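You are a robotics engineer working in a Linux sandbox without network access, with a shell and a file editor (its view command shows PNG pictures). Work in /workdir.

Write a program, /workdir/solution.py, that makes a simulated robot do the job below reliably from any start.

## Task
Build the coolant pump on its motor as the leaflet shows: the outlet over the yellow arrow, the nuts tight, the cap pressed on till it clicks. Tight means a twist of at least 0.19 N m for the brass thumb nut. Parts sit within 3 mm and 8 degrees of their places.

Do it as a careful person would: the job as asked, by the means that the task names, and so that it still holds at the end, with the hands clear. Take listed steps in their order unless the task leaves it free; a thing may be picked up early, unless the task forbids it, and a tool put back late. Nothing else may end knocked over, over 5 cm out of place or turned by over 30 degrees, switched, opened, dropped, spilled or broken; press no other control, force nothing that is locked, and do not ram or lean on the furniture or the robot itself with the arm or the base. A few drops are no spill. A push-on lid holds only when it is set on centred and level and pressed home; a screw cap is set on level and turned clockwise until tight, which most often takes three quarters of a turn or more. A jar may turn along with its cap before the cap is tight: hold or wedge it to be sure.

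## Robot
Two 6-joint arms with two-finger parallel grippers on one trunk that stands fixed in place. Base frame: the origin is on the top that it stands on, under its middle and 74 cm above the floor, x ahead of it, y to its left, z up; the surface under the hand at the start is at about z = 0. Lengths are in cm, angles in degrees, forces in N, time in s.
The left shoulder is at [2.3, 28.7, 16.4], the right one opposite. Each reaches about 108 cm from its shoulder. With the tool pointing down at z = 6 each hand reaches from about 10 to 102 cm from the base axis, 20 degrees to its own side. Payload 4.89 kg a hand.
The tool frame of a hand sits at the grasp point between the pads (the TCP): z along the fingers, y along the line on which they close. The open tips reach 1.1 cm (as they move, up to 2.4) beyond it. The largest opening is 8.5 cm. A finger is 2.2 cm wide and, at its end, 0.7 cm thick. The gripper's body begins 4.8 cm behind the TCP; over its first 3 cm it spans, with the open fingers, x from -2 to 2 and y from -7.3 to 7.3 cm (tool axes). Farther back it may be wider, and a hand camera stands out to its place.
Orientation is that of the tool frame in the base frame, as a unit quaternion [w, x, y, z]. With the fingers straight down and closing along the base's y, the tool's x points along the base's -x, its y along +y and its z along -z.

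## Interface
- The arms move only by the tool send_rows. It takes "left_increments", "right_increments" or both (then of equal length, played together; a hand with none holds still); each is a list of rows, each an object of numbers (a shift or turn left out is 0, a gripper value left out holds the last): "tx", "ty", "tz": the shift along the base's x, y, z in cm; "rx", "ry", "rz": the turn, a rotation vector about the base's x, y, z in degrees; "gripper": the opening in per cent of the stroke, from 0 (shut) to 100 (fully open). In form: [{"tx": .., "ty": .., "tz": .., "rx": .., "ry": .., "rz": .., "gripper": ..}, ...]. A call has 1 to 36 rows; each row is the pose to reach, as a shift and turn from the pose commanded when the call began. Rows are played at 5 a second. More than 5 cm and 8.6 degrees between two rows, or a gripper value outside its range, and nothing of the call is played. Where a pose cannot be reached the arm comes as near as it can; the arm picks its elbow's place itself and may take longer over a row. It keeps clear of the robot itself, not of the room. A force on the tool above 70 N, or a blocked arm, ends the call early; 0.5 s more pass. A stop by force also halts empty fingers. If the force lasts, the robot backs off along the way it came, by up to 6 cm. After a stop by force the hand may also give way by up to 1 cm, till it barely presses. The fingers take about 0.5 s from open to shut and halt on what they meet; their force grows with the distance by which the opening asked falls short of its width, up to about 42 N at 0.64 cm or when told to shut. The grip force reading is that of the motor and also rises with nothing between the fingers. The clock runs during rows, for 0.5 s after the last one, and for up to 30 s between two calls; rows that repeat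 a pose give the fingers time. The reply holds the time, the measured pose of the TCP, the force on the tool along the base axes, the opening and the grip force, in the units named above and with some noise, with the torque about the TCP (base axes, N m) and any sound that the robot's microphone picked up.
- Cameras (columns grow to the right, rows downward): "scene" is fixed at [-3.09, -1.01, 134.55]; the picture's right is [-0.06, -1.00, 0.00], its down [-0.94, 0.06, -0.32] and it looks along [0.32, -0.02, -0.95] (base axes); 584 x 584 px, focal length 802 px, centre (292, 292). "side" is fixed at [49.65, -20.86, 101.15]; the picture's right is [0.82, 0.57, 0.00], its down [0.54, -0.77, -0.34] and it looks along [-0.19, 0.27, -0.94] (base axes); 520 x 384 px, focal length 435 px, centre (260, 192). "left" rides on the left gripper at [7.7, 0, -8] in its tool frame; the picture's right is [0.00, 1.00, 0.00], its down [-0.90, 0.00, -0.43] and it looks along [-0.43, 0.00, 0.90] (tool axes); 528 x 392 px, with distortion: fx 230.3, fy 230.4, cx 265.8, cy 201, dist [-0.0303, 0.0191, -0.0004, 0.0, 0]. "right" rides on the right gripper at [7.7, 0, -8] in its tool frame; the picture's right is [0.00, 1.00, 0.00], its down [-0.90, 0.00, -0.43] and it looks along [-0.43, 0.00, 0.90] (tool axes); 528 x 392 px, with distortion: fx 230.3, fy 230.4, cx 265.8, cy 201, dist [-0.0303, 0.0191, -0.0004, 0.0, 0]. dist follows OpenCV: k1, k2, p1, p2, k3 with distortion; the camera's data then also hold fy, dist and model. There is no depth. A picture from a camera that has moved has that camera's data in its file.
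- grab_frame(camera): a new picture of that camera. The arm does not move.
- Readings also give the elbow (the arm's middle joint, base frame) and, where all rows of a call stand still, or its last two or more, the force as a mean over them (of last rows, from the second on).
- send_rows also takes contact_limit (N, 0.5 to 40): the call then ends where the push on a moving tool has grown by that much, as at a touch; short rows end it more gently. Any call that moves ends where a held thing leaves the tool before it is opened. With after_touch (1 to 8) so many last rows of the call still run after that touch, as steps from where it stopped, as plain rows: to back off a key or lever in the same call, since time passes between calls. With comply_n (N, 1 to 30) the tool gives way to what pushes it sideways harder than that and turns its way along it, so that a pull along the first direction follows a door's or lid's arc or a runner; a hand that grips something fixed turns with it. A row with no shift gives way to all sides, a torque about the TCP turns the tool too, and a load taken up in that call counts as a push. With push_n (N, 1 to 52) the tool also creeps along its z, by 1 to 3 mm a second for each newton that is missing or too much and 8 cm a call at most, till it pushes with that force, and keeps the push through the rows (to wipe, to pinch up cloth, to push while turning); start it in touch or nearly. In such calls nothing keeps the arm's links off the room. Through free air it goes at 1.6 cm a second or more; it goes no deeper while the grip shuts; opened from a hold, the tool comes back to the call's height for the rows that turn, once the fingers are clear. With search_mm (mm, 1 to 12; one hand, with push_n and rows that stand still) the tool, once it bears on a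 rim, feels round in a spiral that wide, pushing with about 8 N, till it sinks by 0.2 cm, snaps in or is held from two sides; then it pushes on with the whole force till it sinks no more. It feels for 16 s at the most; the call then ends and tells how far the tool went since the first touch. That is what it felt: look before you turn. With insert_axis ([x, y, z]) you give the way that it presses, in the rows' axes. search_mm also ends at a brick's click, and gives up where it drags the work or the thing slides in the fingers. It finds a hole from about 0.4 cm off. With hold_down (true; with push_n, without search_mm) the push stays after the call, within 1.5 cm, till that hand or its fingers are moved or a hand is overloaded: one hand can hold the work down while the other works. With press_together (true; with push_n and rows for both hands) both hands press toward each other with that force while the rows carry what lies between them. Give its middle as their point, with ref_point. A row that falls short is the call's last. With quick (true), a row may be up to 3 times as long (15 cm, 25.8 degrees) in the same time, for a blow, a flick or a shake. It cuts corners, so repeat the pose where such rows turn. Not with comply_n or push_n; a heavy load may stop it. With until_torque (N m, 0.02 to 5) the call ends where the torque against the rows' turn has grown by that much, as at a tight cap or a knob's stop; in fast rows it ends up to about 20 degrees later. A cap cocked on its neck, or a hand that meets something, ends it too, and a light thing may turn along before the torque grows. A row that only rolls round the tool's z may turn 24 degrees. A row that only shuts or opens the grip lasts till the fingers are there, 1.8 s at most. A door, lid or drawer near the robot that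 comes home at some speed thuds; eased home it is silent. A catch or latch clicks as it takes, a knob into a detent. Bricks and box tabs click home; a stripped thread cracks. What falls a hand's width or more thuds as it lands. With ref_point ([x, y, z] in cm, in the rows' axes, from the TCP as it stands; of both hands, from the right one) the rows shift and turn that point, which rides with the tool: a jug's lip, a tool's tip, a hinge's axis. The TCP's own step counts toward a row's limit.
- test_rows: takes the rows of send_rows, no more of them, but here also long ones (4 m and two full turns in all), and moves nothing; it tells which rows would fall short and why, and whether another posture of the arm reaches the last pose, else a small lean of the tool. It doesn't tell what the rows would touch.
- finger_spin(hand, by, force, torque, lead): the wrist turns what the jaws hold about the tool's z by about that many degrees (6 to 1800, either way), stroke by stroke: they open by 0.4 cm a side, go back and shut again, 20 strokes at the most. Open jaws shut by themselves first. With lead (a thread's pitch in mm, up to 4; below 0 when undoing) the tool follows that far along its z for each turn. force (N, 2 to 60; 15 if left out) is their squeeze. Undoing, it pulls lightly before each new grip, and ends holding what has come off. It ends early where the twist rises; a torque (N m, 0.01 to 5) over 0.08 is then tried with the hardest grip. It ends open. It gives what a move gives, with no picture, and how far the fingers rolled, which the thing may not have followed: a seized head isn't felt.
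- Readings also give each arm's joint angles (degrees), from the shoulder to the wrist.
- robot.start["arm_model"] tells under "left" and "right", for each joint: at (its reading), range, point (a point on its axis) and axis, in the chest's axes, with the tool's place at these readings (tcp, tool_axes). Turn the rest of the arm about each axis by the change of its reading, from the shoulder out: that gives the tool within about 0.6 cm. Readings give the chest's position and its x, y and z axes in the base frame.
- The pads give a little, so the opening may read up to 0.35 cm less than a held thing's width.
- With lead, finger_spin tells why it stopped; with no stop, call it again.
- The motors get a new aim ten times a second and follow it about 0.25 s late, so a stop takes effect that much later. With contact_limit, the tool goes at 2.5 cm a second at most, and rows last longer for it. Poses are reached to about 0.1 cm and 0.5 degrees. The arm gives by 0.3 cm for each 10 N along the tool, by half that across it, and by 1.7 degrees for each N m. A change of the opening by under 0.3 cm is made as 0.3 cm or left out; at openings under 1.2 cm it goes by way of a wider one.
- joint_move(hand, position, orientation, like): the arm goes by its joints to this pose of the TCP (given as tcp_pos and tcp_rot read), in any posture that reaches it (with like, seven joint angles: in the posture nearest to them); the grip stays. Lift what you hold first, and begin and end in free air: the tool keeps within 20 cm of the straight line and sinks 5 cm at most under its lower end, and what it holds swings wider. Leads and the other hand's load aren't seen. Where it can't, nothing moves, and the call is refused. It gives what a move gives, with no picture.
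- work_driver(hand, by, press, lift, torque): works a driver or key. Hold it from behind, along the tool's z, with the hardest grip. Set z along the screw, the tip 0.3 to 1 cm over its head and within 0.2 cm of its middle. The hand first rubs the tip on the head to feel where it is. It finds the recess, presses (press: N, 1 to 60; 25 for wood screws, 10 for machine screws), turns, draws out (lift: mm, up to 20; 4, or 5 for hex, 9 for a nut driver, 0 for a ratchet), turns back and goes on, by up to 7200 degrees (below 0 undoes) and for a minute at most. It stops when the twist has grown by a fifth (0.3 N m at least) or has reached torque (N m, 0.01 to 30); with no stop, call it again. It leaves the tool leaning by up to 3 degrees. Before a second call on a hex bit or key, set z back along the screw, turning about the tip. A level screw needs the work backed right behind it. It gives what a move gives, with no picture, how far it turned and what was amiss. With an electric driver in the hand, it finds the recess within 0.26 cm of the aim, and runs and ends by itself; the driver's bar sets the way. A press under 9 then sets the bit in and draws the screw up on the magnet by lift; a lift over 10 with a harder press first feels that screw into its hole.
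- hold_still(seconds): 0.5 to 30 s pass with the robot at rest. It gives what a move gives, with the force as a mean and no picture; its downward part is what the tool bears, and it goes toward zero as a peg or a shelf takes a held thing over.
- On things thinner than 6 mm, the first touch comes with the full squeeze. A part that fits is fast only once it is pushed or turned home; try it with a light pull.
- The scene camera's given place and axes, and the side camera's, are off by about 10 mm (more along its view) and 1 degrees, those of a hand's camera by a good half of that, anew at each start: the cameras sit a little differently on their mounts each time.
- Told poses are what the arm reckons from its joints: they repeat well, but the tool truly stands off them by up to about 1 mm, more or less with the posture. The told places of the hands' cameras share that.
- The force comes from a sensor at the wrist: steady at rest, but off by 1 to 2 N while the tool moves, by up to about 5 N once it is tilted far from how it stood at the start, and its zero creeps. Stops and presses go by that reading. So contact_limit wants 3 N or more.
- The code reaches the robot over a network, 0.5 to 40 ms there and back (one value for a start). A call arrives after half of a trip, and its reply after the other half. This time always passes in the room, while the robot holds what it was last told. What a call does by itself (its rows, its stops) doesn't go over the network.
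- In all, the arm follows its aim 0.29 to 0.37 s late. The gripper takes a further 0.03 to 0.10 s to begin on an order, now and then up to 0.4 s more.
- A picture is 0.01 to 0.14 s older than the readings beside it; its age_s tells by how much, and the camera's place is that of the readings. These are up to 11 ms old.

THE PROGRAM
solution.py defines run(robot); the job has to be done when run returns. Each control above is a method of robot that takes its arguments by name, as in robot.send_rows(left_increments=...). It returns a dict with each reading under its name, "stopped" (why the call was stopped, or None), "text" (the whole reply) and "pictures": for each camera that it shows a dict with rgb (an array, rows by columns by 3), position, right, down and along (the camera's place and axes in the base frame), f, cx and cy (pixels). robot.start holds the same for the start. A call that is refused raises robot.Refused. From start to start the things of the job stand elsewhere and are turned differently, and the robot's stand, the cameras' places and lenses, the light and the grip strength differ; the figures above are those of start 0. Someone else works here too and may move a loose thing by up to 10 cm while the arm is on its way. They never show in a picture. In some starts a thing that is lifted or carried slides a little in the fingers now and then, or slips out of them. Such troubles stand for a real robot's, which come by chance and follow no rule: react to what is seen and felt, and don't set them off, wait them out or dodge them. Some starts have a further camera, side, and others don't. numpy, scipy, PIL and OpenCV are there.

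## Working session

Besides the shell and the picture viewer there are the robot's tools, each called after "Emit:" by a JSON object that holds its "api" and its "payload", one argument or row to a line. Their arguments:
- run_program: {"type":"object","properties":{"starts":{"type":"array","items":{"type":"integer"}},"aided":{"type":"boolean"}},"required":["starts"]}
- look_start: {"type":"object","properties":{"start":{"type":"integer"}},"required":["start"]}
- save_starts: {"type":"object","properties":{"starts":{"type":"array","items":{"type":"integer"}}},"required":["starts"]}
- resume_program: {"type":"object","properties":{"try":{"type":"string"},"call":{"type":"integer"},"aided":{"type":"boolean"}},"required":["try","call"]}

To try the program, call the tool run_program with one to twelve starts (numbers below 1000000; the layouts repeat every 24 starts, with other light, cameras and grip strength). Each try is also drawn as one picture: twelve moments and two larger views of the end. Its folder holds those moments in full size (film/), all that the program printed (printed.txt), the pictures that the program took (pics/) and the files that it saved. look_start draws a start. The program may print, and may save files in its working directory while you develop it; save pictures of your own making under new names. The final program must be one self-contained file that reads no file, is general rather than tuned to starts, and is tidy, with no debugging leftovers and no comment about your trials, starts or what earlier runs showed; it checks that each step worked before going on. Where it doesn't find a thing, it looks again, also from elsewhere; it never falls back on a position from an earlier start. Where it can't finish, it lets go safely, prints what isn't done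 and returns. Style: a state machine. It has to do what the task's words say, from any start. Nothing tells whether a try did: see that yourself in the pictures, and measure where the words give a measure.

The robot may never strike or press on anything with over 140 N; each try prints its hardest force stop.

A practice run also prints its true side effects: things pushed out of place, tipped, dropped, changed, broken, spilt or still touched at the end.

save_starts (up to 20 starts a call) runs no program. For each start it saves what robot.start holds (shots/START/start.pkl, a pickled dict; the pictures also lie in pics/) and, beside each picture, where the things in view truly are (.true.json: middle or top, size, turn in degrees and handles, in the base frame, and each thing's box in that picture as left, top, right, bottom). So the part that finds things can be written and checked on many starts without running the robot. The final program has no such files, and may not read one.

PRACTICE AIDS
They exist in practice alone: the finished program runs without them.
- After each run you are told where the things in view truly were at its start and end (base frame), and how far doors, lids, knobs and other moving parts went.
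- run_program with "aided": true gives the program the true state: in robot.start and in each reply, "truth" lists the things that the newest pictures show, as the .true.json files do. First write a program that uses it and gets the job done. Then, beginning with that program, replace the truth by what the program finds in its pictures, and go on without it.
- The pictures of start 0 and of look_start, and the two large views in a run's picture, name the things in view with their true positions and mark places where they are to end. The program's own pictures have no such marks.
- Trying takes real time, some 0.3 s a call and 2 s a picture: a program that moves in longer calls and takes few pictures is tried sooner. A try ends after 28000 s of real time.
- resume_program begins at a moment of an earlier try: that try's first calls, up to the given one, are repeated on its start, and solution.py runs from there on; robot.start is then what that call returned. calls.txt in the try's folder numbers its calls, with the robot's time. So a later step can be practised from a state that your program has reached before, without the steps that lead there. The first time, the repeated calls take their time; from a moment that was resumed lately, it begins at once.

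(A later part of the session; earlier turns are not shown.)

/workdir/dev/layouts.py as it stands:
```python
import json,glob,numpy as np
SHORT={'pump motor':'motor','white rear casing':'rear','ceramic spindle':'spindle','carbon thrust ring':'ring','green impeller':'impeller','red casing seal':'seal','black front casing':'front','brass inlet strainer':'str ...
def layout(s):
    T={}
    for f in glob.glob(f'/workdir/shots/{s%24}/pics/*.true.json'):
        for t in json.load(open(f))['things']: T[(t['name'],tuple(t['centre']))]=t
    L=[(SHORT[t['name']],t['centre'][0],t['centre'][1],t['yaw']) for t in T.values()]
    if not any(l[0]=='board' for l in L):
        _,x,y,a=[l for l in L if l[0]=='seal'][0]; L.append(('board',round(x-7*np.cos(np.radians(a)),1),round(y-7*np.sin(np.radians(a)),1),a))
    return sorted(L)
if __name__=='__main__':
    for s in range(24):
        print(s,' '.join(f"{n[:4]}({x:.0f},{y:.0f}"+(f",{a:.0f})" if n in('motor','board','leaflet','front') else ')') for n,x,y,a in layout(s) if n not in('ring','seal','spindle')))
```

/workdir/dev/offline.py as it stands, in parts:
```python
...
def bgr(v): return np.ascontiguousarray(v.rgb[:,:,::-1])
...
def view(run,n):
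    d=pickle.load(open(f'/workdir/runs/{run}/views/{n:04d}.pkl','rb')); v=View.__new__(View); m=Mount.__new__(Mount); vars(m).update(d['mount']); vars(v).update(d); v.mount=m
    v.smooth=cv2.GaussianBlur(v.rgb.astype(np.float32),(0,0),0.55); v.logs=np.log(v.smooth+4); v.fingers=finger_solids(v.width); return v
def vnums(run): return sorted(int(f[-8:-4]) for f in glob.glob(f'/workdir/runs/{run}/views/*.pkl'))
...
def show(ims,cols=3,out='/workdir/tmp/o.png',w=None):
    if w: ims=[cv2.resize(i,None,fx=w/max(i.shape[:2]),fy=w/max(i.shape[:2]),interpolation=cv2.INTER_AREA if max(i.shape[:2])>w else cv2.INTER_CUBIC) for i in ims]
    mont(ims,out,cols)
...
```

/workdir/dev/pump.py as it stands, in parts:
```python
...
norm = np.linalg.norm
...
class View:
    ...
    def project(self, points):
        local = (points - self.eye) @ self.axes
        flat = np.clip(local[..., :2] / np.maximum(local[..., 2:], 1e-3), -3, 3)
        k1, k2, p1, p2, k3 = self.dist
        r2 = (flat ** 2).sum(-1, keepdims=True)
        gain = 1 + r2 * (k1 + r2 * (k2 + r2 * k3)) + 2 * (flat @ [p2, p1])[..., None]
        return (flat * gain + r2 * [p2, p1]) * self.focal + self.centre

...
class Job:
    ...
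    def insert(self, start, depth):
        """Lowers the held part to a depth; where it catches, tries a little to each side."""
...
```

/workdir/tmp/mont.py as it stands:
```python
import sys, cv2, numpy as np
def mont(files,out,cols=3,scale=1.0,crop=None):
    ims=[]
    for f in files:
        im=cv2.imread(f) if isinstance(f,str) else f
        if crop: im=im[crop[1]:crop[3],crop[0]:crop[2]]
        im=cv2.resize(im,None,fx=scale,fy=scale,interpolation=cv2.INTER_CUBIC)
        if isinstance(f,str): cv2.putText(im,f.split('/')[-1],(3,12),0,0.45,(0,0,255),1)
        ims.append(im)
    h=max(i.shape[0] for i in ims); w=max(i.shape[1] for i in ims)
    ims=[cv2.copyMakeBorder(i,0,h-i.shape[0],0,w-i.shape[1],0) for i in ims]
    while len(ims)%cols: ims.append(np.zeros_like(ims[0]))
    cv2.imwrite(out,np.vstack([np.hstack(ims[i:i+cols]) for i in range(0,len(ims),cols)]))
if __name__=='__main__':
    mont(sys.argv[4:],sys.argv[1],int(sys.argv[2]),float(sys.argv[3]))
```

Emit:
{"api": "run_program", "payload": {
  "starts": [2,5,7,9,12,17,19,22],
  "aided": true
}}

```text
start 2: the program ran to its end; ended at 641 s after 660 calls; force stops 0; side effects: none; picture: runs/030_start2/film.png
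truly, at the start (base frame, cm): pump motor middle [18.7, 8.9, 8.9], turned -19.0 degrees; white rear casing middle [23.1, 39.5, 2.1], turned 3.0 degrees; ceramic spindle middle [33.0, 30.5, 3.4], turned -91.0 degrees; carbon thrust ring middle [30.9, 26.0, 1.7], turned -91.0 degrees; carbon thrust ring middle [35.1, 26.0, 1.7], turned -91.0 degrees; green impeller middle [23.2, 29.4, 1.5], turned -63.0 degrees; red casing seal middle [32.9, 19.5, 1.6], turned -91.0 degrees; black front casing middle [37.6, -14.3, 2.3], turned 79.0 degrees; brass inlet strainer middle [45.5, 23.6, 1.1], turned -72.0 degrees; brass thumb nut middle [45.6, -29.9, 0.8], turned 76.0 degrees; brass thumb nut middle [14.3, -16.2, 0.8], turned 161.0 degrees; brass thumb nut middle [32.2, 4.4, 0.8], turned -179.0 degrees; orange inlet cap middle [19.9, -23.8, 0.9], turned -117.0 degrees; pump leaflet middle [61.6, 6.4, 13.3], turned -87.0 degrees; pump parts board middle [32.9, 26.5, 1.1], turned -91.0 degrees
truly, at the end (base frame, cm): 
Setback: the rear casing is not made out.
Setback: the rear casing is not made out.
Setback: the rear casing is not made out.
Setback: the rear casing is not made out.
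Setback: the lower thrust ring is not gripped as planned.
Setback: the fingers met something at the lower thrust ring.
Setback: the lower thrust ring is not gripped as planned.
Setback: the lower thrust ring is not made out.
Setback: the lower thrust ring is not made out.
Setback: the lower thrust ring is not made out.
Setback: the lower thrust ring is not made out.

start 5: the program ran to its end; ended at 703 s after 667 calls; force stops 0; side effects: none; picture: runs/030_start5/film.png
truly, at the start (base frame, cm): pump motor middle [18.6, -0.3, 8.9], turned 49.0 degrees; white rear casing middle [42.9, -13.4, 2.1], turned 122.0 degrees; ceramic spindle middle [33.0, 19.4, 3.4], turned -82.0 degrees; carbon thrust ring middle [31.7, 14.7, 1.7], turned -82.0 degrees; carbon thrust ring middle [35.8, 15.2, 1.7], turned -82.0 degrees; green impeller middle [43.9, 38.0, 1.5], turned -178.0 degrees; red casing seal middle [34.5, 8.5, 1.6], turned -82.0 degrees; black front casing middle [16.6, -17.2, 2.3], turned 91.0 degrees; brass inlet strainer middle [52.8, 25.4, 1.1], turned -39.0 degrees; brass thumb nut middle [34.9, -4.6, 0.8], turned -79.0 degrees; brass thumb nut middle [28.6, -39.2, 0.8], turned 4.0 degrees; brass thumb nut middle [41.8, 0.8, 0.8], turned -174.0 degrees; orange inlet cap middle [43.2, -24.2, 0.9], turned -29.0 degrees; pump leaflet middle [62.7, -2.8, 13.3], turned -92.0 degrees; pump parts board middle [33.6, 15.4, 1.1], turned -82.0 degrees
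truly, at the end (base frame, cm): 
Setback: the cap is not made out.
Setback: the cap is not made out.
Setback: the cap is not made out.
Setback: the cap is not made out.
Setback: the thumb nut 1 is not made out.
Setback: the thumb nut 1 is not made out.
Setback: the thumb nut 1 is not made out.
Setback: the thumb nut 1 is not made out.

start 7: the program ran to its end; ended at 667 s after 582 calls; force stops 0; side effects: none; picture: runs/030_start7/film.png
truly, at the start (base frame, cm): pump motor middle [20.3, -10.1, 8.9], turned 170.0 degrees; white rear casing middle [6.7, -14.2, 2.1], turned 137.0 degrees; ceramic spindle middle [7.2, 11.5, 3.4], turned -50.0 degrees; carbon thrust ring middle [8.6, 6.8, 1.7], turned -50.0 degrees; carbon thrust ring middle [11.8, 9.5, 1.7], turned -50.0 degrees; green impeller middle [9.8, 25.9, 1.5], turned -3.0 degrees; red casing seal middle [14.3, 3.1, 1.6], turned -50.0 degrees; black front casing middle [14.5, -28.9, 2.3], turned 114.0 degrees; brass inlet strainer middle [28.8, 16.9, 1.1], turned -36.0 degrees; brass thumb nut middle [56.3, -22.6, 0.8], turned 91.0 degrees; brass thumb nut middle [33.5, -20.0, 0.8], turned 2.0 degrees; brass thumb nut middle [28.8, -2.0, 0.8], turned -5.0 degrees; orange inlet cap middle [34.1, -6.7, 0.9], turned -15.0 degrees; pump leaflet middle [55.3, 0.7, 13.3], turned -47.0 degrees
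truly, at the end (base frame, cm): 
Setback: the thumb nut 1 is not made out.
Setback: the thumb nut 1 is not made out.
Setback: the thumb nut 1 is not made out.
Setback: the thumb nut 1 is not made out.
Setback: no clear way for the right hand to [30. 28. 10.].
Setback: no clear way for the right hand to [30. 28. 10.].
Setback: no clear way for the right hand to [30. 28. 10.].
Setback: no clear way for the right hand to [30. 28. 10.].

start 9: the program ran to its end; ended at 613 s after 625 calls; force stops 0; side effects: none; picture: runs/030_start9/film.png
truly, at the start (base frame, cm): pump motor middle [34.0, 19.8, 8.9], turned -179.0 degrees; white rear casing middle [13.5, 22.1, 2.1], turned 63.0 degrees; ceramic spindle middle [35.0, 43.0, 3.4], turned -90.0 degrees; carbon thrust ring middle [33.0, 38.5, 1.7], turned -90.0 degrees; carbon thrust ring middle [37.2, 38.5, 1.7], turned -90.0 degrees; green impeller middle [23.7, 51.6, 1.5], turned -175.0 degrees; red casing seal middle [35.0, 32.0, 1.6], turned -90.0 degrees; black front casing middle [18.4, -2.3, 2.3], turned -71.0 degrees; brass inlet strainer middle [43.1, 43.1, 1.1], turned -60.0 degrees; brass thumb nut middle [18.4, -13.6, 0.8], turned 28.0 degrees; brass thumb nut middle [47.7, 8.5, 0.8], turned 142.0 degrees; brass thumb nut middle [45.4, 13.1, 0.8], turned -89.0 degrees; orange inlet cap middle [29.5, 0.0, 0.9], turned 29.0 degrees; pump leaflet middle [61.8, 20.5, 13.3], turned -91.0 degrees
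truly, at the end (base frame, cm): pump motor middle [34.0, 19.8, 8.9], turned -179.0 degrees; white rear casing middle [50.0, 30.2, 2.4], turned -162.0 degrees; ceramic spindle middle [34.5, 41.9, 1.0], turned -113.0 degrees; carbon thrust ring middle [39.7, 44.1, 0.6], turned -10.0 degrees; carbon thrust ring middle [40.3, 38.2, 0.3], turned -135.0 degrees; green impeller middle [23.7, 51.6, 1.5], turned -175.0 degrees; red casing seal middle [36.2, 33.9, 1.2], turned 70.0 degrees; black front casing middle [18.4, -2.3, 2.3], turned -71.0 degrees; brass inlet strainer middle [43.1, 43.1, 1.1], turned -60.0 degrees; brass thumb nut middle [18.4, -13.6, 0.8], turned 28.0 degrees; brass thumb nut middle [47.7, 8.6, 0.8], turned 142.0 degrees; brass thumb nut middle [45.4, 13.1, 0.8], turned -89.0 degrees; orange inlet cap middle [52.3, -3.8, 1.3], turned -5.0 degrees; pump leaflet middle [61.8, 20.5, 13.3], turned -91.0 degrees; pump parts board middle [35.0, 39.0, 1.1], turned -90.0 degrees
Setback: no hand can set the spindle upright.
Setback: no hand can set the spindle upright.
Setback: no hand can set the spindle upright.
Setback: no hand can set the spindle upright.
Setback: no hand can set the cap upright.
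Setback: no hand can set the cap upright.
Setback: no hand can set the cap upright.
Setback: no hand can set the cap upright.
Setback: the right arm fell short.
Setback: no clear way for the right hand to [-0. 27. 28.].
Setback: stopped in row 3 (left hand): the arm was blocked (arm near the other arm); the commanded pose is now the measured one.
Setback: the right arm fell short.
Setback: the fingers met something at the seal.

start 12: the program ran to its end; ended at 703 s after 604 calls; force stops 0; side effects: none; picture: runs/030_start12/film.png
truly, at the start (base frame, cm): pump motor middle [30.5, -10.1, 8.9], turned -31.0 degrees; white rear casing middle [12.0, -15.3, 2.1], turned 82.0 degrees; ceramic spindle middle [12.4, 12.4, 3.4], turned -44.0 degrees; carbon thrust ring middle [14.2, 7.8, 1.7], turned -44.0 degrees; carbon thrust ring middle [17.1, 10.8, 1.7], turned -44.0 degrees; green impeller middle [17.2, -25.4, 1.5], turned 108.0 degrees; red casing seal middle [20.3, 4.7, 1.6], turned -44.0 degrees; black front casing middle [28.1, -40.9, 2.3], turned 16.0 degrees; brass inlet strainer middle [30.7, 3.9, 1.1], turned 104.0 degrees; brass thumb nut middle [50.0, -18.6, 0.8], turned 112.0 degrees; brass thumb nut middle [44.0, -42.5, 0.8], turned 5.0 degrees; brass thumb nut middle [44.5, -17.0, 0.8], turned -177.0 degrees; orange inlet cap middle [36.5, -0.1, 0.9], turned 143.0 degrees; pump leaflet middle [50.6, 7.0, 13.3], turned -43.0 degrees; pump parts board middle [15.2, 9.6, 1.1], turned -44.0 degrees
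truly, at the end (base frame, cm): pump motor middle [30.5, -10.1, 8.9], turned -31.0 degrees; white rear casing middle [12.0, -15.3, 2.1], turned 82.0 degrees; ceramic spindle middle [12.4, 12.4, 3.4], turned -44.0 degrees; carbon thrust ring middle [14.2, 7.8, 1.7], turned -44.0 degrees; carbon thrust ring middle [30.9, 29.9, 0.3], turned -62.0 degrees; green impeller middle [17.2, -25.4, 1.5], turned 108.0 degrees; red casing seal middle [20.3, 4.7, 1.6], turned -44.0 degrees; black front casing middle [28.1, -40.9, 2.3], turned 16.0 degrees; brass inlet strainer middle [19.5, 30.1, 0.9], turned -140.0 degrees; brass thumb nut middle [51.9, -27.3, 0.8], turned -54.0 degrees; brass thumb nut middle [44.0, -42.5, 0.8], turned 5.0 degrees; brass thumb nut middle [44.5, -17.0, 0.8], turned -177.0 degrees; orange inlet cap middle [36.5, -0.1, 0.9], turned 143.0 degrees; pump leaflet middle [50.6, 7.0, 13.3], turned -43.0 degrees
Setback: the lower thrust ring is not made out.
Setback: the lower thrust ring is not made out.
Setback: the lower thrust ring is not made out.
Setback: the lower thrust ring is not made out.
Setback: the strainer is not between the fingers.
Setback: the right arm fell short.
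Setback: the right arm fell short.
Setback: the right arm fell short.
Setback: the thumb nut 1 is not between the fingers.

start 17: the program ran to its end; ended at 629 s after 614 calls; force stops 0; side effects: none; picture: runs/030_start17/film.png
truly, at the start (base frame, cm): pump motor middle [29.6, -16.4, 8.9], turned 133.0 degrees; white rear casing middle [-6.2, -8.2, 2.1], turned 121.0 degrees; ceramic spindle middle [9.6, 7.8, 3.4], turned -36.0 degrees; carbon thrust ring middle [12.1, 3.6, 1.7], turned -36.0 degrees; carbon thrust ring middle [14.5, 7.0, 1.7], turned -36.0 degrees; green impeller middle [21.4, 21.4, 1.5], turned -136.0 degrees; red casing seal middle [18.5, 1.4, 1.6], turned -36.0 degrees; black front casing middle [38.6, -27.8, 2.3], turned 7.0 degrees; brass inlet strainer middle [33.6, -3.3, 1.1], turned -30.0 degrees; brass thumb nut middle [55.7, -29.9, 0.8], turned 85.0 degrees; brass thumb nut middle [26.9, -5.6, 0.8], turned -122.0 degrees; brass thumb nut middle [31.6, -44.4, 0.8], turned 159.0 degrees; orange inlet cap middle [45.8, -16.5, 0.9], turned 178.0 degrees; pump leaflet middle [50.9, 9.7, 13.3], turned -34.0 degrees
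truly, at the end (base frame, cm): pump motor middle [29.6, -16.4, 8.9], turned 133.0 degrees; white rear casing middle [-6.2, -8.2, 2.1], turned 121.0 degrees; ceramic spindle middle [16.0, 32.9, 2.8], turned 43.0 degrees; carbon thrust ring middle [12.1, 3.7, 1.7], turned -35.0 degrees; carbon thrust ring middle [14.5, 7.1, 1.7], turned -35.0 degrees; green impeller middle [21.4, 21.4, 1.5], turned -136.0 degrees; red casing seal middle [2.1, -7.2, 0.2], turned 17.0 degrees; black front casing middle [38.6, -27.8, 2.3], turned 7.0 degrees; brass inlet strainer middle [39.9, -6.0, 1.1], turned 105.0 degrees; brass thumb nut middle [55.7, -29.9, 0.8], turned 85.0 degrees; brass thumb nut middle [26.9, -5.6, 0.8], turned -122.0 degrees; brass thumb nut middle [31.6, -44.4, 0.8], turned 159.0 degrees; orange inlet cap middle [34.9, -12.0, 1.3], turned 132.0 degrees; pump leaflet middle [50.9, 9.7, 13.3], turned -34.0 degrees; pump parts board middle [12.9, 5.7, 1.1], turned -35.0 degrees
Setback: the seal is not made out.
Setback: the seal is not made out.
Setback: the seal is not made out.
Setback: the seal is not made out.
Setback: no hand can set the cap upright.
Setback: no hand can set the cap upright.
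Setback: no hand can set the cap upright.
Setback: no hand can set the cap upright.

start 19: the program ran to its end; ended at 679 s after 675 calls; force stops 0; side effects: none; picture: runs/030_start19/film.png
truly, at the start (base frame, cm): pump motor middle [21.9, 2.2, 8.9], turned 62.0 degrees; white rear casing middle [52.1, 25.3, 2.1], turned 83.0 degrees; ceramic spindle middle [36.5, 23.1, 3.4], turned -82.0 degrees; carbon thrust ring middle [35.1, 18.4, 1.7], turned -82.0 degrees; carbon thrust ring middle [39.3, 18.9, 1.7], turned -82.0 degrees; green impeller middle [9.3, 12.4, 1.5], turned -133.0 degrees; red casing seal middle [37.9, 12.2, 1.6], turned -82.0 degrees; black front casing middle [26.5, -25.5, 2.3], turned 69.0 degrees; brass inlet strainer middle [45.3, -8.0, 1.1], turned -58.0 degrees; brass thumb nut middle [46.5, -43.5, 0.8], turned -56.0 degrees; brass thumb nut middle [50.2, -23.2, 0.8], turned 75.0 degrees; brass thumb nut middle [41.1, -15.5, 0.8], turned -22.0 degrees; orange inlet cap middle [49.1, -16.6, 0.9], turned 71.0 degrees; pump leaflet middle [64.2, -11.6, 13.3], turned -89.0 degrees; pump parts board middle [37.0, 19.1, 1.1], turned -82.0 degrees
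truly, at the end (base frame, cm): 
Setback: stopped in row 4 (right hand): the held thing left the tool; the commanded pose is now the measured one.
Setback: the strainer is not between the fingers.
Setback: the strainer is not between the fingers.
Setback: the strainer is not between the fingers.
Setback: stopped in row 14 (right hand): the held thing left the tool; the commanded pose is now the measured one.
Setback: the rear casing is not made out.
Setback: the rear casing is not made out.
Setback: the rear casing is not made out.
Setback: the rear casing is not made out.

start 22: the program ran to its end; ended at 631 s after 539 calls; force stops 0; side effects: none; picture: runs/030_start22/film.png
truly, at the start (base frame, cm): pump motor middle [26.7, -4.3, 8.9], turned 11.0 degrees; white rear casing middle [39.6, 32.7, 2.1], turned -78.0 degrees; ceramic spindle middle [37.6, 20.0, 3.4], turned -93.0 degrees; carbon thrust ring middle [35.4, 15.6, 1.7], turned -93.0 degrees; carbon thrust ring middle [39.6, 15.4, 1.7], turned -93.0 degrees; green impeller middle [28.5, 38.2, 1.5], turned -49.0 degrees; red casing seal middle [37.1, 9.0, 1.6], turned -93.0 degrees; black front casing middle [25.8, -20.5, 2.3], turned 172.0 degrees; brass inlet strainer middle [28.8, 11.9, 1.1], turned -77.0 degrees; brass thumb nut middle [47.1, -4.7, 0.8], turned -31.0 degrees; brass thumb nut middle [29.2, -31.9, 0.8], turned -53.0 degrees; brass thumb nut middle [41.3, -5.3, 0.8], turned 132.0 degrees; orange inlet cap middle [41.6, -33.9, 0.9], turned 28.0 degrees; pump leaflet middle [65.4, -0.6, 13.3], turned -106.0 degrees; pump parts board middle [37.5, 16.0, 1.1], turned -93.0 degrees
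truly, at the end (base frame, cm): 
Setback: the impeller is not between the fingers.
```

```bash
cd /workdir; cat > tmp/res.py <<'EOF'
import sys,re
for run in sys.argv[1:]:
    print('==',run); last=None
    for l in open(f'/workdir/runs/{run}/log.txt'):
        l=l.strip(); n=l.split()[0] if l else ''
        if 'IDENT' in l:
            a,b,c=l.split('IDENT')[1].split('|'); sh=[(float(x.split(':')[1]),x.split(':')[0]) for x in c.split()]
            s1=sorted(sh[::2],reverse=True)[:2]; s2=max(sh[1::2])
            a=re.sub(r'\[(\S+) (\S+) \S+\]',lambda m:f'{float(m[1]):.1f},{float(m[2]):.1f}',a); a=a.replace('thumb ','').replace('lower thrust ','')
            o='I'+a+'|'+re.sub(r' yaw \S+','',b).replace('true ','').replace('0 ',' ',0)+' '.join(f'{t}:{s}' for s,t in s1)+f' T{s2[1]}:{s2[0]}'
        elif 'RES search' in l:
            if 'OK' in l: continue
            o=l.split('RES ')[1]
        elif 'RES held' in l: o='HELD '+re.sub(r'true.*tilt','/',l.split('held')[1])
        elif 'RES FAILED' in l: o='FAILED'
        elif 'SETBACK' in l and 'made out' not in l: o='!'+l.split('SETBACK')[1].split('|')[0][:60]
        elif 'Traceback' in l: o=l
        else: continue
        if o[:22]!=last: print(n,o)
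        last=o[:22]
EOF
python3 tmp/res.py 030_start2 030_start5 030_start7 030_start9
```

```text
== 030_start2
74 HELD  rear casing 0 tilt 0.78 / 0 setbacks 0
165 FAILED
196 HELD  cap 0 tilt 0.13 / 0 setbacks 0
215 search cap WRONG [17.22 -30.27 0.88] true [19.90 -23.80 5.90] 0
230 I cap 4 v 17.3,-30.4 low 0.05 tilt 175.98 | 19.90 -23.80 z[5.0, 6.8] tilt 0 180:0.32 90:0.18 T176:0.72
264 I cap 4 v 19.2,-29.6 low 0.00 tilt 90.00 | 19.20 -29.60 z[-0.5, 3.2] tilt 86 90:0.6 90:0.57 T87:0.69
291 I cap 4 v 18.9,-30.0 low 0.27 tilt 0.24 | 18.90 -30.00 z[0.0, 1.8] tilt 180 0:0.78 180:0.53 T178:0.77
303 HELD  cap 1 tilt 0.68 / 180 setbacks 0
321 search cap WRONG None true [35.00 -52.00 1.30] 86
338 I cap 4 v 35.0,-52.0 low -0.03 tilt 85.61 | 35.00 -52.00 z[-0.5, 3.2] tilt 86 90:0.55 180:0.26 T86:0.71
364 I cap 3 v 34.0,-32.8 low 0.00 tilt 0.00 | 34.00 -32.80 z[0.0, 1.8] tilt 0 180:0.75 0:0.75 T2:0.78
373 HELD  cap 2 tilt 0.57 / 0 setbacks 0
389 HELD  lower thrust ring 0 tilt 0.13 / 0 setbacks 0
402 search lower thrust ring WRONG [25.36 44.25 0.94] true [35.70 27.60 0.90] 180
413 I ring 3 v 35.6,27.6 low 0.56 tilt 7.98 | 35.70 27.60 z[0.6, 1.1] tilt 180 0:0.45 0:0.31 T8:0.77
424 ! the lower thrust ring is not gripped as planned 
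441 search lower thrust ring WRONG [22.55 11.85 0.94] true [36.80 27.60 0.90] 180
456 I ring 4 v 36.7,27.6 low 0.57 tilt 6.32 | 36.80 27.60 z[0.6, 1.1] tilt 180 0:0.5 0:0.35 T6:0.77
461 ! the fingers met something at the lower thrust ring 
484 I ring 3 v 36.8,27.6 low 0.57 tilt 6.32 | 36.80 27.60 z[0.6, 1.1] tilt 180 6:0.81 0:0.54 T8:0.81
492 ! the lower thrust ring is not gripped as planned 
524 I ring 4 v 38.9,27.3 low 0.00 tilt 0.00 | 38.90 27.30 z[0.0, 0.5] tilt 180 0:0.66 0:0.66 T3:0.75
536 HELD  lower thrust ring 1 tilt 0.19 / 180 setbacks 3
555 search lower thrust ring WRONG [65.64 31.82 0.25] true [38.90 27.20 5.30] 180
570 I ring 4 v none 38.9,27.2 | 38.90 27.20 z[5.0, 5.5] tilt 180 0:0.35 0:0.23 T9:0.44
585 search lower thrust ring WRONG [65.65 31.95 0.25] true [38.90 27.20 5.30] 180
600 I ring 4 v none 38.9,27.2 | 38.90 27.20 z[5.0, 5.5] tilt 180 0:0.44 0:0.28 T4:0.74
615 search lower thrust ring WRONG [65.65 31.95 0.25] true [38.90 27.20 5.30] 180
630 I ring 4 v none 38.9,27.2 | 38.90 27.20 z[5.0, 5.5] tilt 180 0:0.24 90:0.23 T4:0.9
645 search lower thrust ring WRONG [65.65 31.95 0.25] true [38.90 27.20 5.30] 180
660 I ring 4 v none 38.9,27.2 | 38.90 27.20 z[5.0, 5.5] tilt 180 0:0.22 0:0.19 T79:0.41
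660 FAILED
== 030_start5
70 HELD  cap 0 tilt 0.26 / 0 setbacks 0
103 I cap 4 v 26.5,-12.0 low 0.17 tilt 177.61 | 26.50 -12.10 z[0.0, 1.8] tilt 180 180:0.5 0:0.5 T178:0.75
132 I cap 3 v 31.1,-17.9 low -0.12 tilt 89.83 | 31.00 -17.90 z[-0.5, 3.2] tilt 86 90:0.55 90:0.47 T85:0.64
163 I cap 4 v 31.0,-18.1 low -0.10 tilt 89.72 | 31.00 -18.10 z[-0.5, 3.2] tilt 86 90:0.59 90:0.57 T86:0.69
190 I cap 3 v 31.1,-18.1 low 0.00 tilt 0.00 | 31.10 -18.10 z[0.0, 1.8] tilt 0 180:0.74 0:0.74 T2:0.77
199 HELD  cap 1 tilt 0.54 / 0 setbacks 0
218 search cap WRONG [28.27 -30.70 0.88] true [31.20 -18.10 5.90] 0
233 I cap 4 v none 31.2,-18.1 | 31.20 -18.10 z[5.0, 6.8] tilt 0 0:0.0 T1:0.0
248 search cap WRONG [28.20 -30.85 0.88] true [31.20 -18.10 5.90] 0
263 I cap 4 v none 31.2,-18.1 | 31.20 -18.10 z[5.0, 6.8] tilt 0 0:0.0 T2:0.0
278 search cap WRONG [28.20 -30.60 0.88] true [31.20 -18.10 5.90] 0
293 I cap 4 v none 31.2,-18.1 | 31.20 -18.10 z[5.0, 6.8] tilt 0 0:0.0 T0:0.0
308 search cap WRONG [28.20 -30.85 0.88] true [31.20 -18.10 5.90] 0
323 I cap 4 v none 31.2,-18.1 | 31.20 -18.10 z[5.0, 6.8] tilt 0 0:0.0 T0:0.0
323 FAILED
332 HELD  thumb nut 1 0 tilt 0.13 / 0 setbacks 0
351 search thumb nut 1 WRONG [43.15 -7.96 1.04] true [41.80 0.80 0.80] 0
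366 I nut 1 4 v none 41.8,0.8 | 41.80 0.80 z[0.0, 1.5] tilt 0 45:0.11 90:0.08 T53:0.23
381 search thumb nut 1 WRONG [43.05 -7.95 1.04] true [41.80 0.80 0.80] 0
396 I nut 1 4 v none 41.8,0.8 | 41.80 0.80 z[0.0, 1.5] tilt 0 45:0.11 0:0.09 T54:0.17
411 search thumb nut 1 WRONG [43.05 -7.95 1.04] true [41.80 0.80 0.80] 0
426 I nut 1 4 v none 41.8,0.8 | 41.80 0.80 z[0.0, 1.5] tilt 0 45:0.13 90:0.08 T52:0.19
441 search thumb nut 1 WRONG [43.05 -7.95 1.04] true [41.80 0.80 0.80] 0
456 I nut 1 4 v none 41.8,0.8 | 41.80 0.80 z[0.0, 1.5] tilt 0 45:0.12 90:0.08 T53:0.16
456 FAILED
466 HELD  strainer 0 tilt 0.12 / 0 setbacks 0
497 I strainer 4 v 51.5,24.8 low 0.17 tilt 74.28 | 52.80 25.40 z[0.0, 2.1] tilt 0 72:0.48 72:0.48 T74:0.61
531 I strainer 4 v 46.2,27.0 low 0.21 tilt 0.10 | 52.80 25.40 z[0.0, 2.1] tilt 0 0:0.7 0:0.59 T0:0.72
540 HELD  strainer 1 tilt 0.26 / 0 setbacks 0
560 search strainer WRONG [47.13 27.99 1.05] true [52.80 25.40 1.10] 0
573 I strainer 4 v 46.9,28.1 low 0.00 tilt 180.00 | 52.80 25.40 z[0.0, 2.1] tilt 0 180:0.78 0:0.32 T179:0.81
605 I strainer 4 v 45.7,27.4 low 0.00 tilt 72.00 | 52.80 25.40 z[0.0, 2.1] tilt 0 72:0.6 90:0.37 T74:0.62
652 I strainer 3 v 46.0,27.1 low 0.11 tilt 0.19 | 52.80 25.40 z[0.0, 2.1] tilt 0 0:0.74 0:0.61 T4:0.7
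661 HELD  strainer 2 tilt 0.18 / 0 setbacks 0
== 030_start7
73 HELD  seal 0 tilt 0.37 / 0 setbacks 0
103 I seal 4 v 14.5,3.2 low 1.69 tilt 0.68 | 14.60 3.30 z[1.4, 1.8] tilt 0 0:0.61 0:0.21 T1:0.84
112 HELD  seal 1 tilt 0.66 / 0 setbacks 0
136 I seal 3 v 13.8,2.8 low 1.68 tilt 0.80 | 14.00 2.80 z[1.4, 1.8] tilt 0 0:0.64 0:0.28 T1:0.85
145 HELD  seal 2 tilt 0.74 / 0 setbacks 0
160 HELD  impeller 0 tilt 0.26 / 0 setbacks 0
193 I impeller 4 v 8.9,25.1 low -0.00 tilt 69.00 | 9.00 25.10 z[-1.4, 4.8] tilt 68 69:0.54 148:0.26 T69:0.58
222 I impeller 4 v 16.0,24.1 low 0.17 tilt 0.33 | 16.10 24.10 z[0.0, 3.0] tilt 0 0:0.65 0:0.53 T1:0.67
231 HELD  impeller 1 tilt 0.40 / 0 setbacks 0
257 I impeller 3 v 20.9,19.7 low 0.11 tilt 0.52 | 21.00 19.70 z[0.0, 3.0] tilt 0 0:0.55 0:0.55 T1:0.65
266 HELD  impeller 2 tilt 0.52 / 0 setbacks 0
285 HELD  thumb nut 1 0 tilt 0.29 / 0 setbacks 0
303 search thumb nut 1 WRONG [29.11 -9.75 0.75] true [28.80 -2.10 5.70] 0
316 I nut 1 4 v none 28.8,-2.1 | 28.80 -2.10 z[5.0, 6.5] tilt 0 0:0.15 45:0.14 T4:0.19
331 search thumb nut 1 WRONG [29.05 -9.85 0.75] true [28.80 -2.10 5.70] 0
344 I nut 1 4 v none 28.8,-2.1 | 28.80 -2.10 z[5.0, 6.5] tilt 0 45:0.13 0:0.12 T52:0.2
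359 search thumb nut 1 WRONG [29.05 -9.85 0.75] true [28.80 -2.10 5.70] 0
372 I nut 1 4 v none 28.8,-2.1 | 28.80 -2.10 z[5.0, 6.5] tilt 0 45:0.15 0:0.15 T3:0.2
387 search thumb nut 1 WRONG [29.05 -9.85 0.75] true [28.80 -2.10 5.70] 0
400 I nut 1 4 v none 28.8,-2.1 | 28.80 -2.10 z[5.0, 6.5] tilt 0 45:0.16 0:0.13 T51:0.2
400 FAILED
409 HELD  strainer 0 tilt 0.13 / 0 setbacks 0
424 search strainer WRONG [29.29 -8.86 0.93] true [28.80 16.90 1.10] 0
437 I strainer 4 v 23.8,20.7 low 0.00 tilt 180.00 | 28.80 16.90 z[0.0, 2.1] tilt 0 180:0.67 0:0.41 T177:0.72
467 I strainer 4 v 31.0,27.0 low 0.02 tilt 179.98 | 28.80 16.90 z[0.0, 2.1] tilt 0 180:0.77 180:0.72 T179:0.78
482 ! no clear way for the right hand to [30. 28. 10.] 
499 I strainer 3 v 31.0,27.1 low 0.04 tilt 179.89 | 28.80 16.90 z[0.0, 2.1] tilt 0 180:0.72 180:0.66 T179:0.72
514 ! no clear way for the right hand to [30. 28. 10.] 
531 I strainer 3 v 31.0,27.2 low 0.00 tilt 180.00 | 28.80 16.90 z[0.0, 2.1] tilt 0 180:0.71 180:0.71 T180:0.73
547 ! no clear way for the right hand to [30. 28. 10.] 
564 I strainer 3 v 30.9,27.2 low 0.00 tilt 180.00 | 28.80 16.90 z[0.0, 2.1] tilt 0 180:0.73 180:0.66 T179:0.73
580 ! no clear way for the right hand to [30. 28. 10.] 
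580 FAILED
== 030_start9
75 HELD  spindle 0 tilt 0.87 / 1 setbacks 0
106 I spindle 4 v 35.0,43.0 low 0.59 tilt 0.08 | 35.00 43.00 z[0.6, 6.2] tilt 0 0:0.73 0:0.64 T0:0.93
116 HELD  spindle 1 tilt 0.72 / 0 setbacks 0
150 I spindle 4 v 34.5,41.9 low 0.68 tilt 90.78 | 34.50 41.90 z[0.5, 1.5] tilt 90 90:0.52 90:0.37 T91:0.68
150 ! no hand can set the spindle upright 
195 FAILED
205 HELD  cap 0 tilt 0.19 / 0 setbacks 0
237 I cap 4 v 32.2,7.8 low -0.05 tilt 85.92 | 32.20 7.80 z[-0.5, 3.2] tilt 86 90:0.59 180:0.26 T86:0.75
266 I cap 4 v 34.2,3.0 low 0.00 tilt 90.00 | 34.10 3.00 z[-0.5, 3.2] tilt 86 90:0.6 90:0.55 T93:0.69
296 I cap 4 v 37.2,3.1 low 0.28 tilt 0.21 | 37.10 3.10 z[0.0, 1.8] tilt 180 0:0.76 180:0.48 T3:0.71
305 HELD  cap 1 tilt 0.35 / 180 setbacks 0
319 search cap WRONG None true [52.30 -3.80 1.30] 86
329 I cap 3 v 52.4,-3.7 low -0.11 tilt 93.23 | 52.30 -3.80 z[-0.5, 3.2] tilt 86 90:0.6 180:0.33 T93:0.76
329 ! no hand can set the cap upright 
362 FAILED
392 HELD  rear casing 0 tilt 0.57 / 0 setbacks 0
424 I rear casing 4 v 1.4,26.0 low -0.00 tilt 68.00 | 1.40 25.90 z[-2.1, 6.8] tilt 68 68:0.5 68:0.5 T69:0.54
429 ! the right arm fell short 
435 ! no clear way for the right hand to [-0. 27. 28.] 
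437 ! stopped in row 3 (left hand): the arm was blocked (arm near
467 I rear casing 4 v 1.4,26.0 low 0.00 tilt 68.00 | 1.40 25.90 z[-2.1, 6.8] tilt 68 68:0.53 68:0.53 T69:0.55
473 ! the right arm fell short 
473 FAILED
479 ! the fingers met something at the seal 
509 I seal 4 v 35.0,32.1 low 1.71 tilt 0.42 | 35.00 32.00 z[1.4, 1.8] tilt 0 0:0.75 0:0.75 T0:0.86
519 HELD  seal 0 tilt 0.49 / 0 setbacks 1
550 I seal 4 v 34.5,32.1 low 1.54 tilt 0.00 | 34.50 32.10 z[1.4, 1.8] tilt 0 0:0.78 0:0.3 T1:0.86
560 HELD  seal 1 tilt 0.95 / 1 setbacks 0
592 I seal 4 v 36.2,33.7 low 0.91 tilt 7.83 | 36.20 33.70 z[0.5, 2.0] tilt 9 0:0.75 0:0.58 T8:0.81
601 HELD  seal 2 tilt 8.31 / 9 setbacks 0
619 HELD  thumb nut 1 0 tilt 0.12 / 0 setbacks 0
```

```bash
cd /workdir; python3 tmp/res.py 030_start12 030_start17 030_start19 030_start22 | sed -e 's/ setbacks / sb/' | cut -c1-130
```

```text
== 030_start12
71 HELD  lower thrust ring 0 tilt 0.09 / 0 sb0
103 I ring 4 v 24.4,12.8 low 0.00 tilt 0.00 | 24.40 12.80 z[0.0, 0.5] tilt 0 0:0.62 0:0.62 T2:0.67
114 HELD  lower thrust ring 1 tilt 0.18 / 0 sb0
162 FAILED
171 HELD  strainer 0 tilt 0.09 / 0 sb0
189 search strainer WRONG [43.67 -15.61 0.93] true [28.20 13.30 1.10] 180
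199 I strainer 3 v 28.1,13.3 low 0.00 tilt 180.00 | 28.20 13.30 z[0.0, 2.1] tilt 180 180:0.69 0:0.39 T179:0.69
253 I strainer 4 v 21.6,29.6 low 0.00 tilt 72.00 | 21.60 29.60 z[-0.6, 2.4] tilt 72 72:0.44 90:0.36 T74:0.53
285 I strainer 4 v 18.3,30.1 low -0.00 tilt 72.00 | 18.30 30.10 z[-0.5, 2.3] tilt 72 72:0.53 90:0.38 T73:0.58
313 I strainer 4 v 18.3,29.8 low 0.00 tilt 72.00 | 18.30 29.80 z[-0.7, 2.5] tilt 72 72:0.57 180:0.23 T73:0.63
341 I strainer 4 v 18.4,30.0 low 0.00 tilt 72.00 | 18.30 30.10 z[-0.7, 2.5] tilt 72 72:0.53 180:0.27 T72:0.6
347 ! the strainer is not between the fingers 
376 I strainer 4 v 18.4,30.0 low 0.00 tilt 72.00 | 18.30 30.10 z[-0.7, 2.5] tilt 72 72:0.56 72:0.56 T74:0.58
408 I strainer 4 v 19.5,30.0 low 0.00 tilt 72.00 | 19.50 30.10 z[-0.7, 2.5] tilt 72 72:0.55 90:0.37 T74:0.57
414 ! the right arm fell short 
444 I strainer 4 v 19.5,30.0 low 0.00 tilt 72.00 | 19.50 30.10 z[-0.7, 2.5] tilt 72 72:0.52 72:0.51 T74:0.56
450 ! the right arm fell short 
480 I strainer 4 v 19.5,30.0 low 0.00 tilt 72.00 | 19.50 30.10 z[-0.7, 2.5] tilt 72 72:0.51 72:0.51 T74:0.5
486 ! the right arm fell short 
486 FAILED
495 HELD  thumb nut 1 0 tilt 0.29 / 0 sb0
526 I nut 1 4 v 44.5,-11.6 low 0.00 tilt 45.00 | 44.80 -11.70 z[-0.5, 2.9] tilt 90 45:0.32 0:0.25 T10:0.36
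533 ! the thumb nut 1 is not between the fingers 
563 I nut 1 4 v 44.3,-11.7 low 0.00 tilt 90.00 | 44.80 -11.70 z[-0.5, 2.9] tilt 90 90:0.55 45:0.36 T90:0.57
589 I nut 1 3 v 51.9,-27.3 low -0.38 tilt 1.42 | 52.00 -27.30 z[0.0, 1.5] tilt 180 180:0.56 0:0.33 T1:0.68
598 HELD  thumb nut 1 1 tilt 0.90 / 179 sb1
== 030_start17
73 HELD  seal 0 tilt 0.82 / 1 sb0
97 I seal 3 v 18.7,1.8 low 1.65 tilt 0.79 | 18.70 1.80 z[1.4, 1.8] tilt 0 0:0.73 0:0.29 T1:0.85
106 HELD  seal 1 tilt 0.55 / 0 sb0
169 FAILED
181 HELD  spindle 0 tilt 0.58 / 0 sb0
210 I spindle 4 v 9.6,7.9 low 0.45 tilt 0.00 | 9.60 7.90 z[0.6, 6.2] tilt 0 0:0.82 0:0.68 T1:0.92
219 HELD  spindle 1 tilt 0.71 / 0 sb0
252 I spindle 4 v 17.1,13.2 low 0.00 tilt 90.00 | 17.10 13.20 z[0.0, 0.8] tilt 90 90:0.47 90:0.46 T90:0.48
286 I spindle 4 v 16.0,32.9 low -0.06 tilt 0.20 | 16.00 32.90 z[0.0, 5.6] tilt 0 0:0.46 0:0.44 T3:0.46
295 HELD  spindle 2 tilt 0.88 / 1 sb0
314 HELD  strainer 0 tilt 0.13 / 0 sb0
342 I strainer 4 v 42.5,-12.2 low 0.15 tilt 1.55 | 42.50 -12.20 z[0.0, 2.1] tilt 0 0:0.59 0:0.58 T2:0.73
352 HELD  strainer 1 tilt 0.15 / 0 sb0
382 I strainer 4 v 39.2,-11.0 low 0.00 tilt 180.00 | 39.10 -11.00 z[0.0, 2.1] tilt 180 180:0.68 180:0.67 T178:0.7
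411 I strainer 4 v 40.3,-6.2 low 0.00 tilt 72.00 | 40.30 -6.20 z[-0.7, 2.5] tilt 72 72:0.56 90:0.32 T74:0.63
441 I strainer 4 v 39.2,-6.0 low 0.00 tilt 72.00 | 39.20 -6.10 z[-0.7, 2.5] tilt 72 72:0.5 90:0.41 T76:0.55
468 I strainer 3 v 39.9,-6.0 low 0.11 tilt 0.24 | 39.90 -6.10 z[0.0, 2.1] tilt 0 0:0.73 0:0.69 T2:0.77
480 HELD  strainer 2 tilt 0.16 / 0 sb0
495 HELD  cap 0 tilt 0.28 / 0 sb0
513 search cap WRONG [51.14 -14.55 0.88] true [45.70 -16.50 5.90] 0
526 I cap 4 v 51.3,-14.5 low 0.13 tilt 3.05 | 45.70 -16.50 z[5.0, 6.8] tilt 0 180:0.49 0:0.37 T3:0.73
535 HELD  cap 1 tilt 0.23 / 180 sb0
569 I cap 4 v 35.0,-12.0 low -0.06 tilt 87.13 | 34.90 -12.00 z[-0.5, 3.2] tilt 86 90:0.77 0:0.5 T87:0.89
569 ! no hand can set the cap upright 
614 FAILED
== 030_start19
70 HELD  strainer 0 tilt 0.19 / 0 sb0
99 I strainer 4 v 45.0,1.5 low 0.00 tilt 72.00 | 45.00 1.50 z[-0.6, 2.4] tilt 72 72:0.58 72:0.58 T74:0.58
111 ! stopped in row 4 (right hand): the held thing left the tool
143 I strainer 4 v 44.1,9.2 low -0.00 tilt 72.00 | 44.10 9.20 z[-0.7, 2.5] tilt 72 72:0.49 72:0.49 T74:0.5
171 ! the strainer is not between the fingers 
194 I strainer 3 v 44.1,9.2 low 0.00 tilt 72.00 | 44.10 9.20 z[-0.7, 2.5] tilt 72 72:0.51 72:0.51 T74:0.52
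201 ! the strainer is not between the fingers 
224 I strainer 3 v 44.1,9.2 low 0.00 tilt 72.00 | 44.10 9.20 z[-0.7, 2.5] tilt 72 72:0.5 72:0.5 T74:0.53
231 ! the strainer is not between the fingers 
231 FAILED
240 HELD  impeller 0 tilt 0.56 / 0 sb0
273 I impeller 4 v 22.2,23.7 low 0.00 tilt 69.00 | 22.30 23.70 z[-1.4, 4.8] tilt 68 69:0.57 148:0.23 T68:0.57
305 I impeller 4 v 22.1,24.0 low 0.00 tilt 0.00 | 22.10 24.00 z[0.0, 3.0] tilt 0 0:0.63 0:0.63 T0:0.66
314 HELD  impeller 1 tilt 0.49 / 0 sb0
347 I impeller 4 v 21.2,24.1 low 0.00 tilt 0.00 | 21.20 24.10 z[0.0, 3.0] tilt 0 0:0.72 0:0.72 T1:0.74
356 HELD  impeller 2 tilt 0.26 / 0 sb1
372 HELD  seal 0 tilt 1.05 / 1 sb0
404 I seal 4 v 37.5,12.1 low 1.54 tilt 0.00 | 37.50 12.20 z[1.4, 1.8] tilt 0 0:0.73 0:0.22 T0:0.78
416 HELD  seal 1 tilt 1.09 / 0 sb0
449 I seal 4 v 30.0,17.2 low 0.14 tilt 0.00 | 30.00 17.20 z[0.0, 0.4] tilt 0 0:0.96 0:0.96 T0:0.96
460 HELD  seal 2 tilt 0.77 / 0 sb0
475 HELD  rear casing 0 tilt 0.07 / 0 sb0
508 I rear casing 4 v 51.3,26.2 low 0.00 tilt 68.00 | 51.30 26.20 z[-2.1, 6.8] tilt 68 68:0.46 68:0.46 T69:0.47
542 I rear casing 4 v 52.0,27.0 low 0.00 tilt 0.00 | 52.00 27.00 z[0.0, 4.1] tilt 0 0:0.43 0:0.38 T0:0.51
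551 HELD  rear casing 1 tilt 1.00 / 0 sb0
570 search rear casing WRONG [62.33 20.36 2.05] true [51.90 27.00 7.00] 0
585 I rear casing 4 v none 51.9,27.0 | 51.90 27.00 z[5.0, 9.1] tilt 0 68:0.01 180:0.01 T67:0.01
600 search rear casing WRONG [62.40 20.25 2.05] true [51.90 27.00 7.00] 0
615 I rear casing 4 v none 51.9,27.0 | 51.90 27.00 z[5.0, 9.1] tilt 0 68:0.01 180:0.01 T67:0.01
630 search rear casing WRONG [62.40 20.25 2.05] true [51.90 27.00 7.00] 0
645 I rear casing 4 v none 51.9,27.0 | 51.90 27.00 z[5.0, 9.1] tilt 0 68:0.01 180:0.01 T73:0.01
660 search rear casing WRONG [62.40 20.25 2.05] true [51.90 27.00 7.00] 0
675 I rear casing 4 v none 51.9,27.0 | 51.90 27.00 z[5.0, 9.1] tilt 0 68:0.01 180:0.0 T67:0.01
675 FAILED
== 030_start22
74 HELD  rear casing 0 tilt 0.36 / 0 sb0
108 I rear casing 4 v 39.3,39.4 low 0.00 tilt 0.00 | 39.40 39.40 z[0.0, 4.1] tilt 0 0:0.35 180:0.14 T1:0.44
117 HELD  rear casing 1 tilt 0.36 / 0 sb0
181 I rear casing 4 v 39.3,34.0 low 0.00 tilt 180.00 | 39.30 33.90 z[0.0, 4.1] tilt 180 180:0.33 180:0.33 T179:0.37
215 I rear casing 4 v 51.0,34.5 low 0.00 tilt 68.00 | 51.00 34.50 z[-2.2, 6.9] tilt 68 68:0.37 180:0.1 T69:0.41
262 I rear casing 3 v 51.9,33.0 low 0.12 tilt 0.03 | 52.00 33.00 z[0.0, 4.1] tilt 0 0:0.53 0:0.42 T0:0.52
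271 HELD  rear casing 2 tilt 0.16 / 0 sb0
287 HELD  cap 0 tilt 0.12 / 0 sb0
343 I cap 4 v 34.3,-41.7 low -0.09 tilt 86.38 | 34.30 -41.70 z[-0.5, 3.2] tilt 86 90:0.46 0:0.23 T86:0.63
375 I cap 4 v 43.0,-33.0 low 0.00 tilt 0.00 | 43.00 -33.00 z[0.0, 1.8] tilt 0 180:0.71 0:0.71 T179:0.71
384 HELD  cap 1 tilt 0.36 / 0 sb0
414 I cap 3 v 28.9,-28.4 low 0.16 tilt 3.42 | 28.90 -28.50 z[0.0, 1.8] tilt 180 180:0.47 0:0.47 T3:0.76
423 HELD  cap 2 tilt 3.64 / 180 sb0
439 HELD  impeller 0 tilt 0.57 / 0 sb0
502 I impeller 4 v 26.7,43.0 low 0.00 tilt 0.00 | 28.50 38.20 z[0.0, 3.0] tilt 0 0:0.64 148:0.21 T0:0.66
508 ! the impeller is not between the fingers 
524 I impeller 4 v 31.3,39.2 low 0.00 tilt 0.00 | 28.50 38.20 z[0.0, 3.0] tilt 0 0:0.62 148:0.19 T0:0.69
533 HELD  impeller 1 tilt 0.48 / 0 sb1
```

```bash
cd /workdir; cat > tmp/a.py <<'EOF'
import sys; sys.path.insert(0,'/workdir/dev')
from offline import *
def crop(run,n,p,r=3.,S=200):
    v=view(run,n); c=v.project(np.array(p,float)); h=int(r*230/norm(v.eye-p)); im=cv2.copyMakeBorder(bgr(v),99,99,99,99,0); x,y=np.int32(c)+99
    return cv2.resize(im[y-h:y+h,x-h:x+h],(S,S),interpolation=cv2.INTER_CUBIC)
def last(run,n,k=4): return [m for m in vnums(run) if m<=n][-k:]
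ims=[]
for run,n,p in (('030_start2',264,(19.2,-29.6,1)),('030_start2',291,(18.9,-30,1)),('030_start5',190,(31.1,-18.1,1)),('030_start5',132,(31,-17.9,1))):
    ims+=[crop(run,m,p,2.5) for m in last(run,n)]
show(ims,4)
EOF
python3 tmp/a.py; cp tmp/a.py tmp/crop.py; sed -i '/^ims=\[\]/,$d' tmp/crop.py
```

```text
(no output)
```

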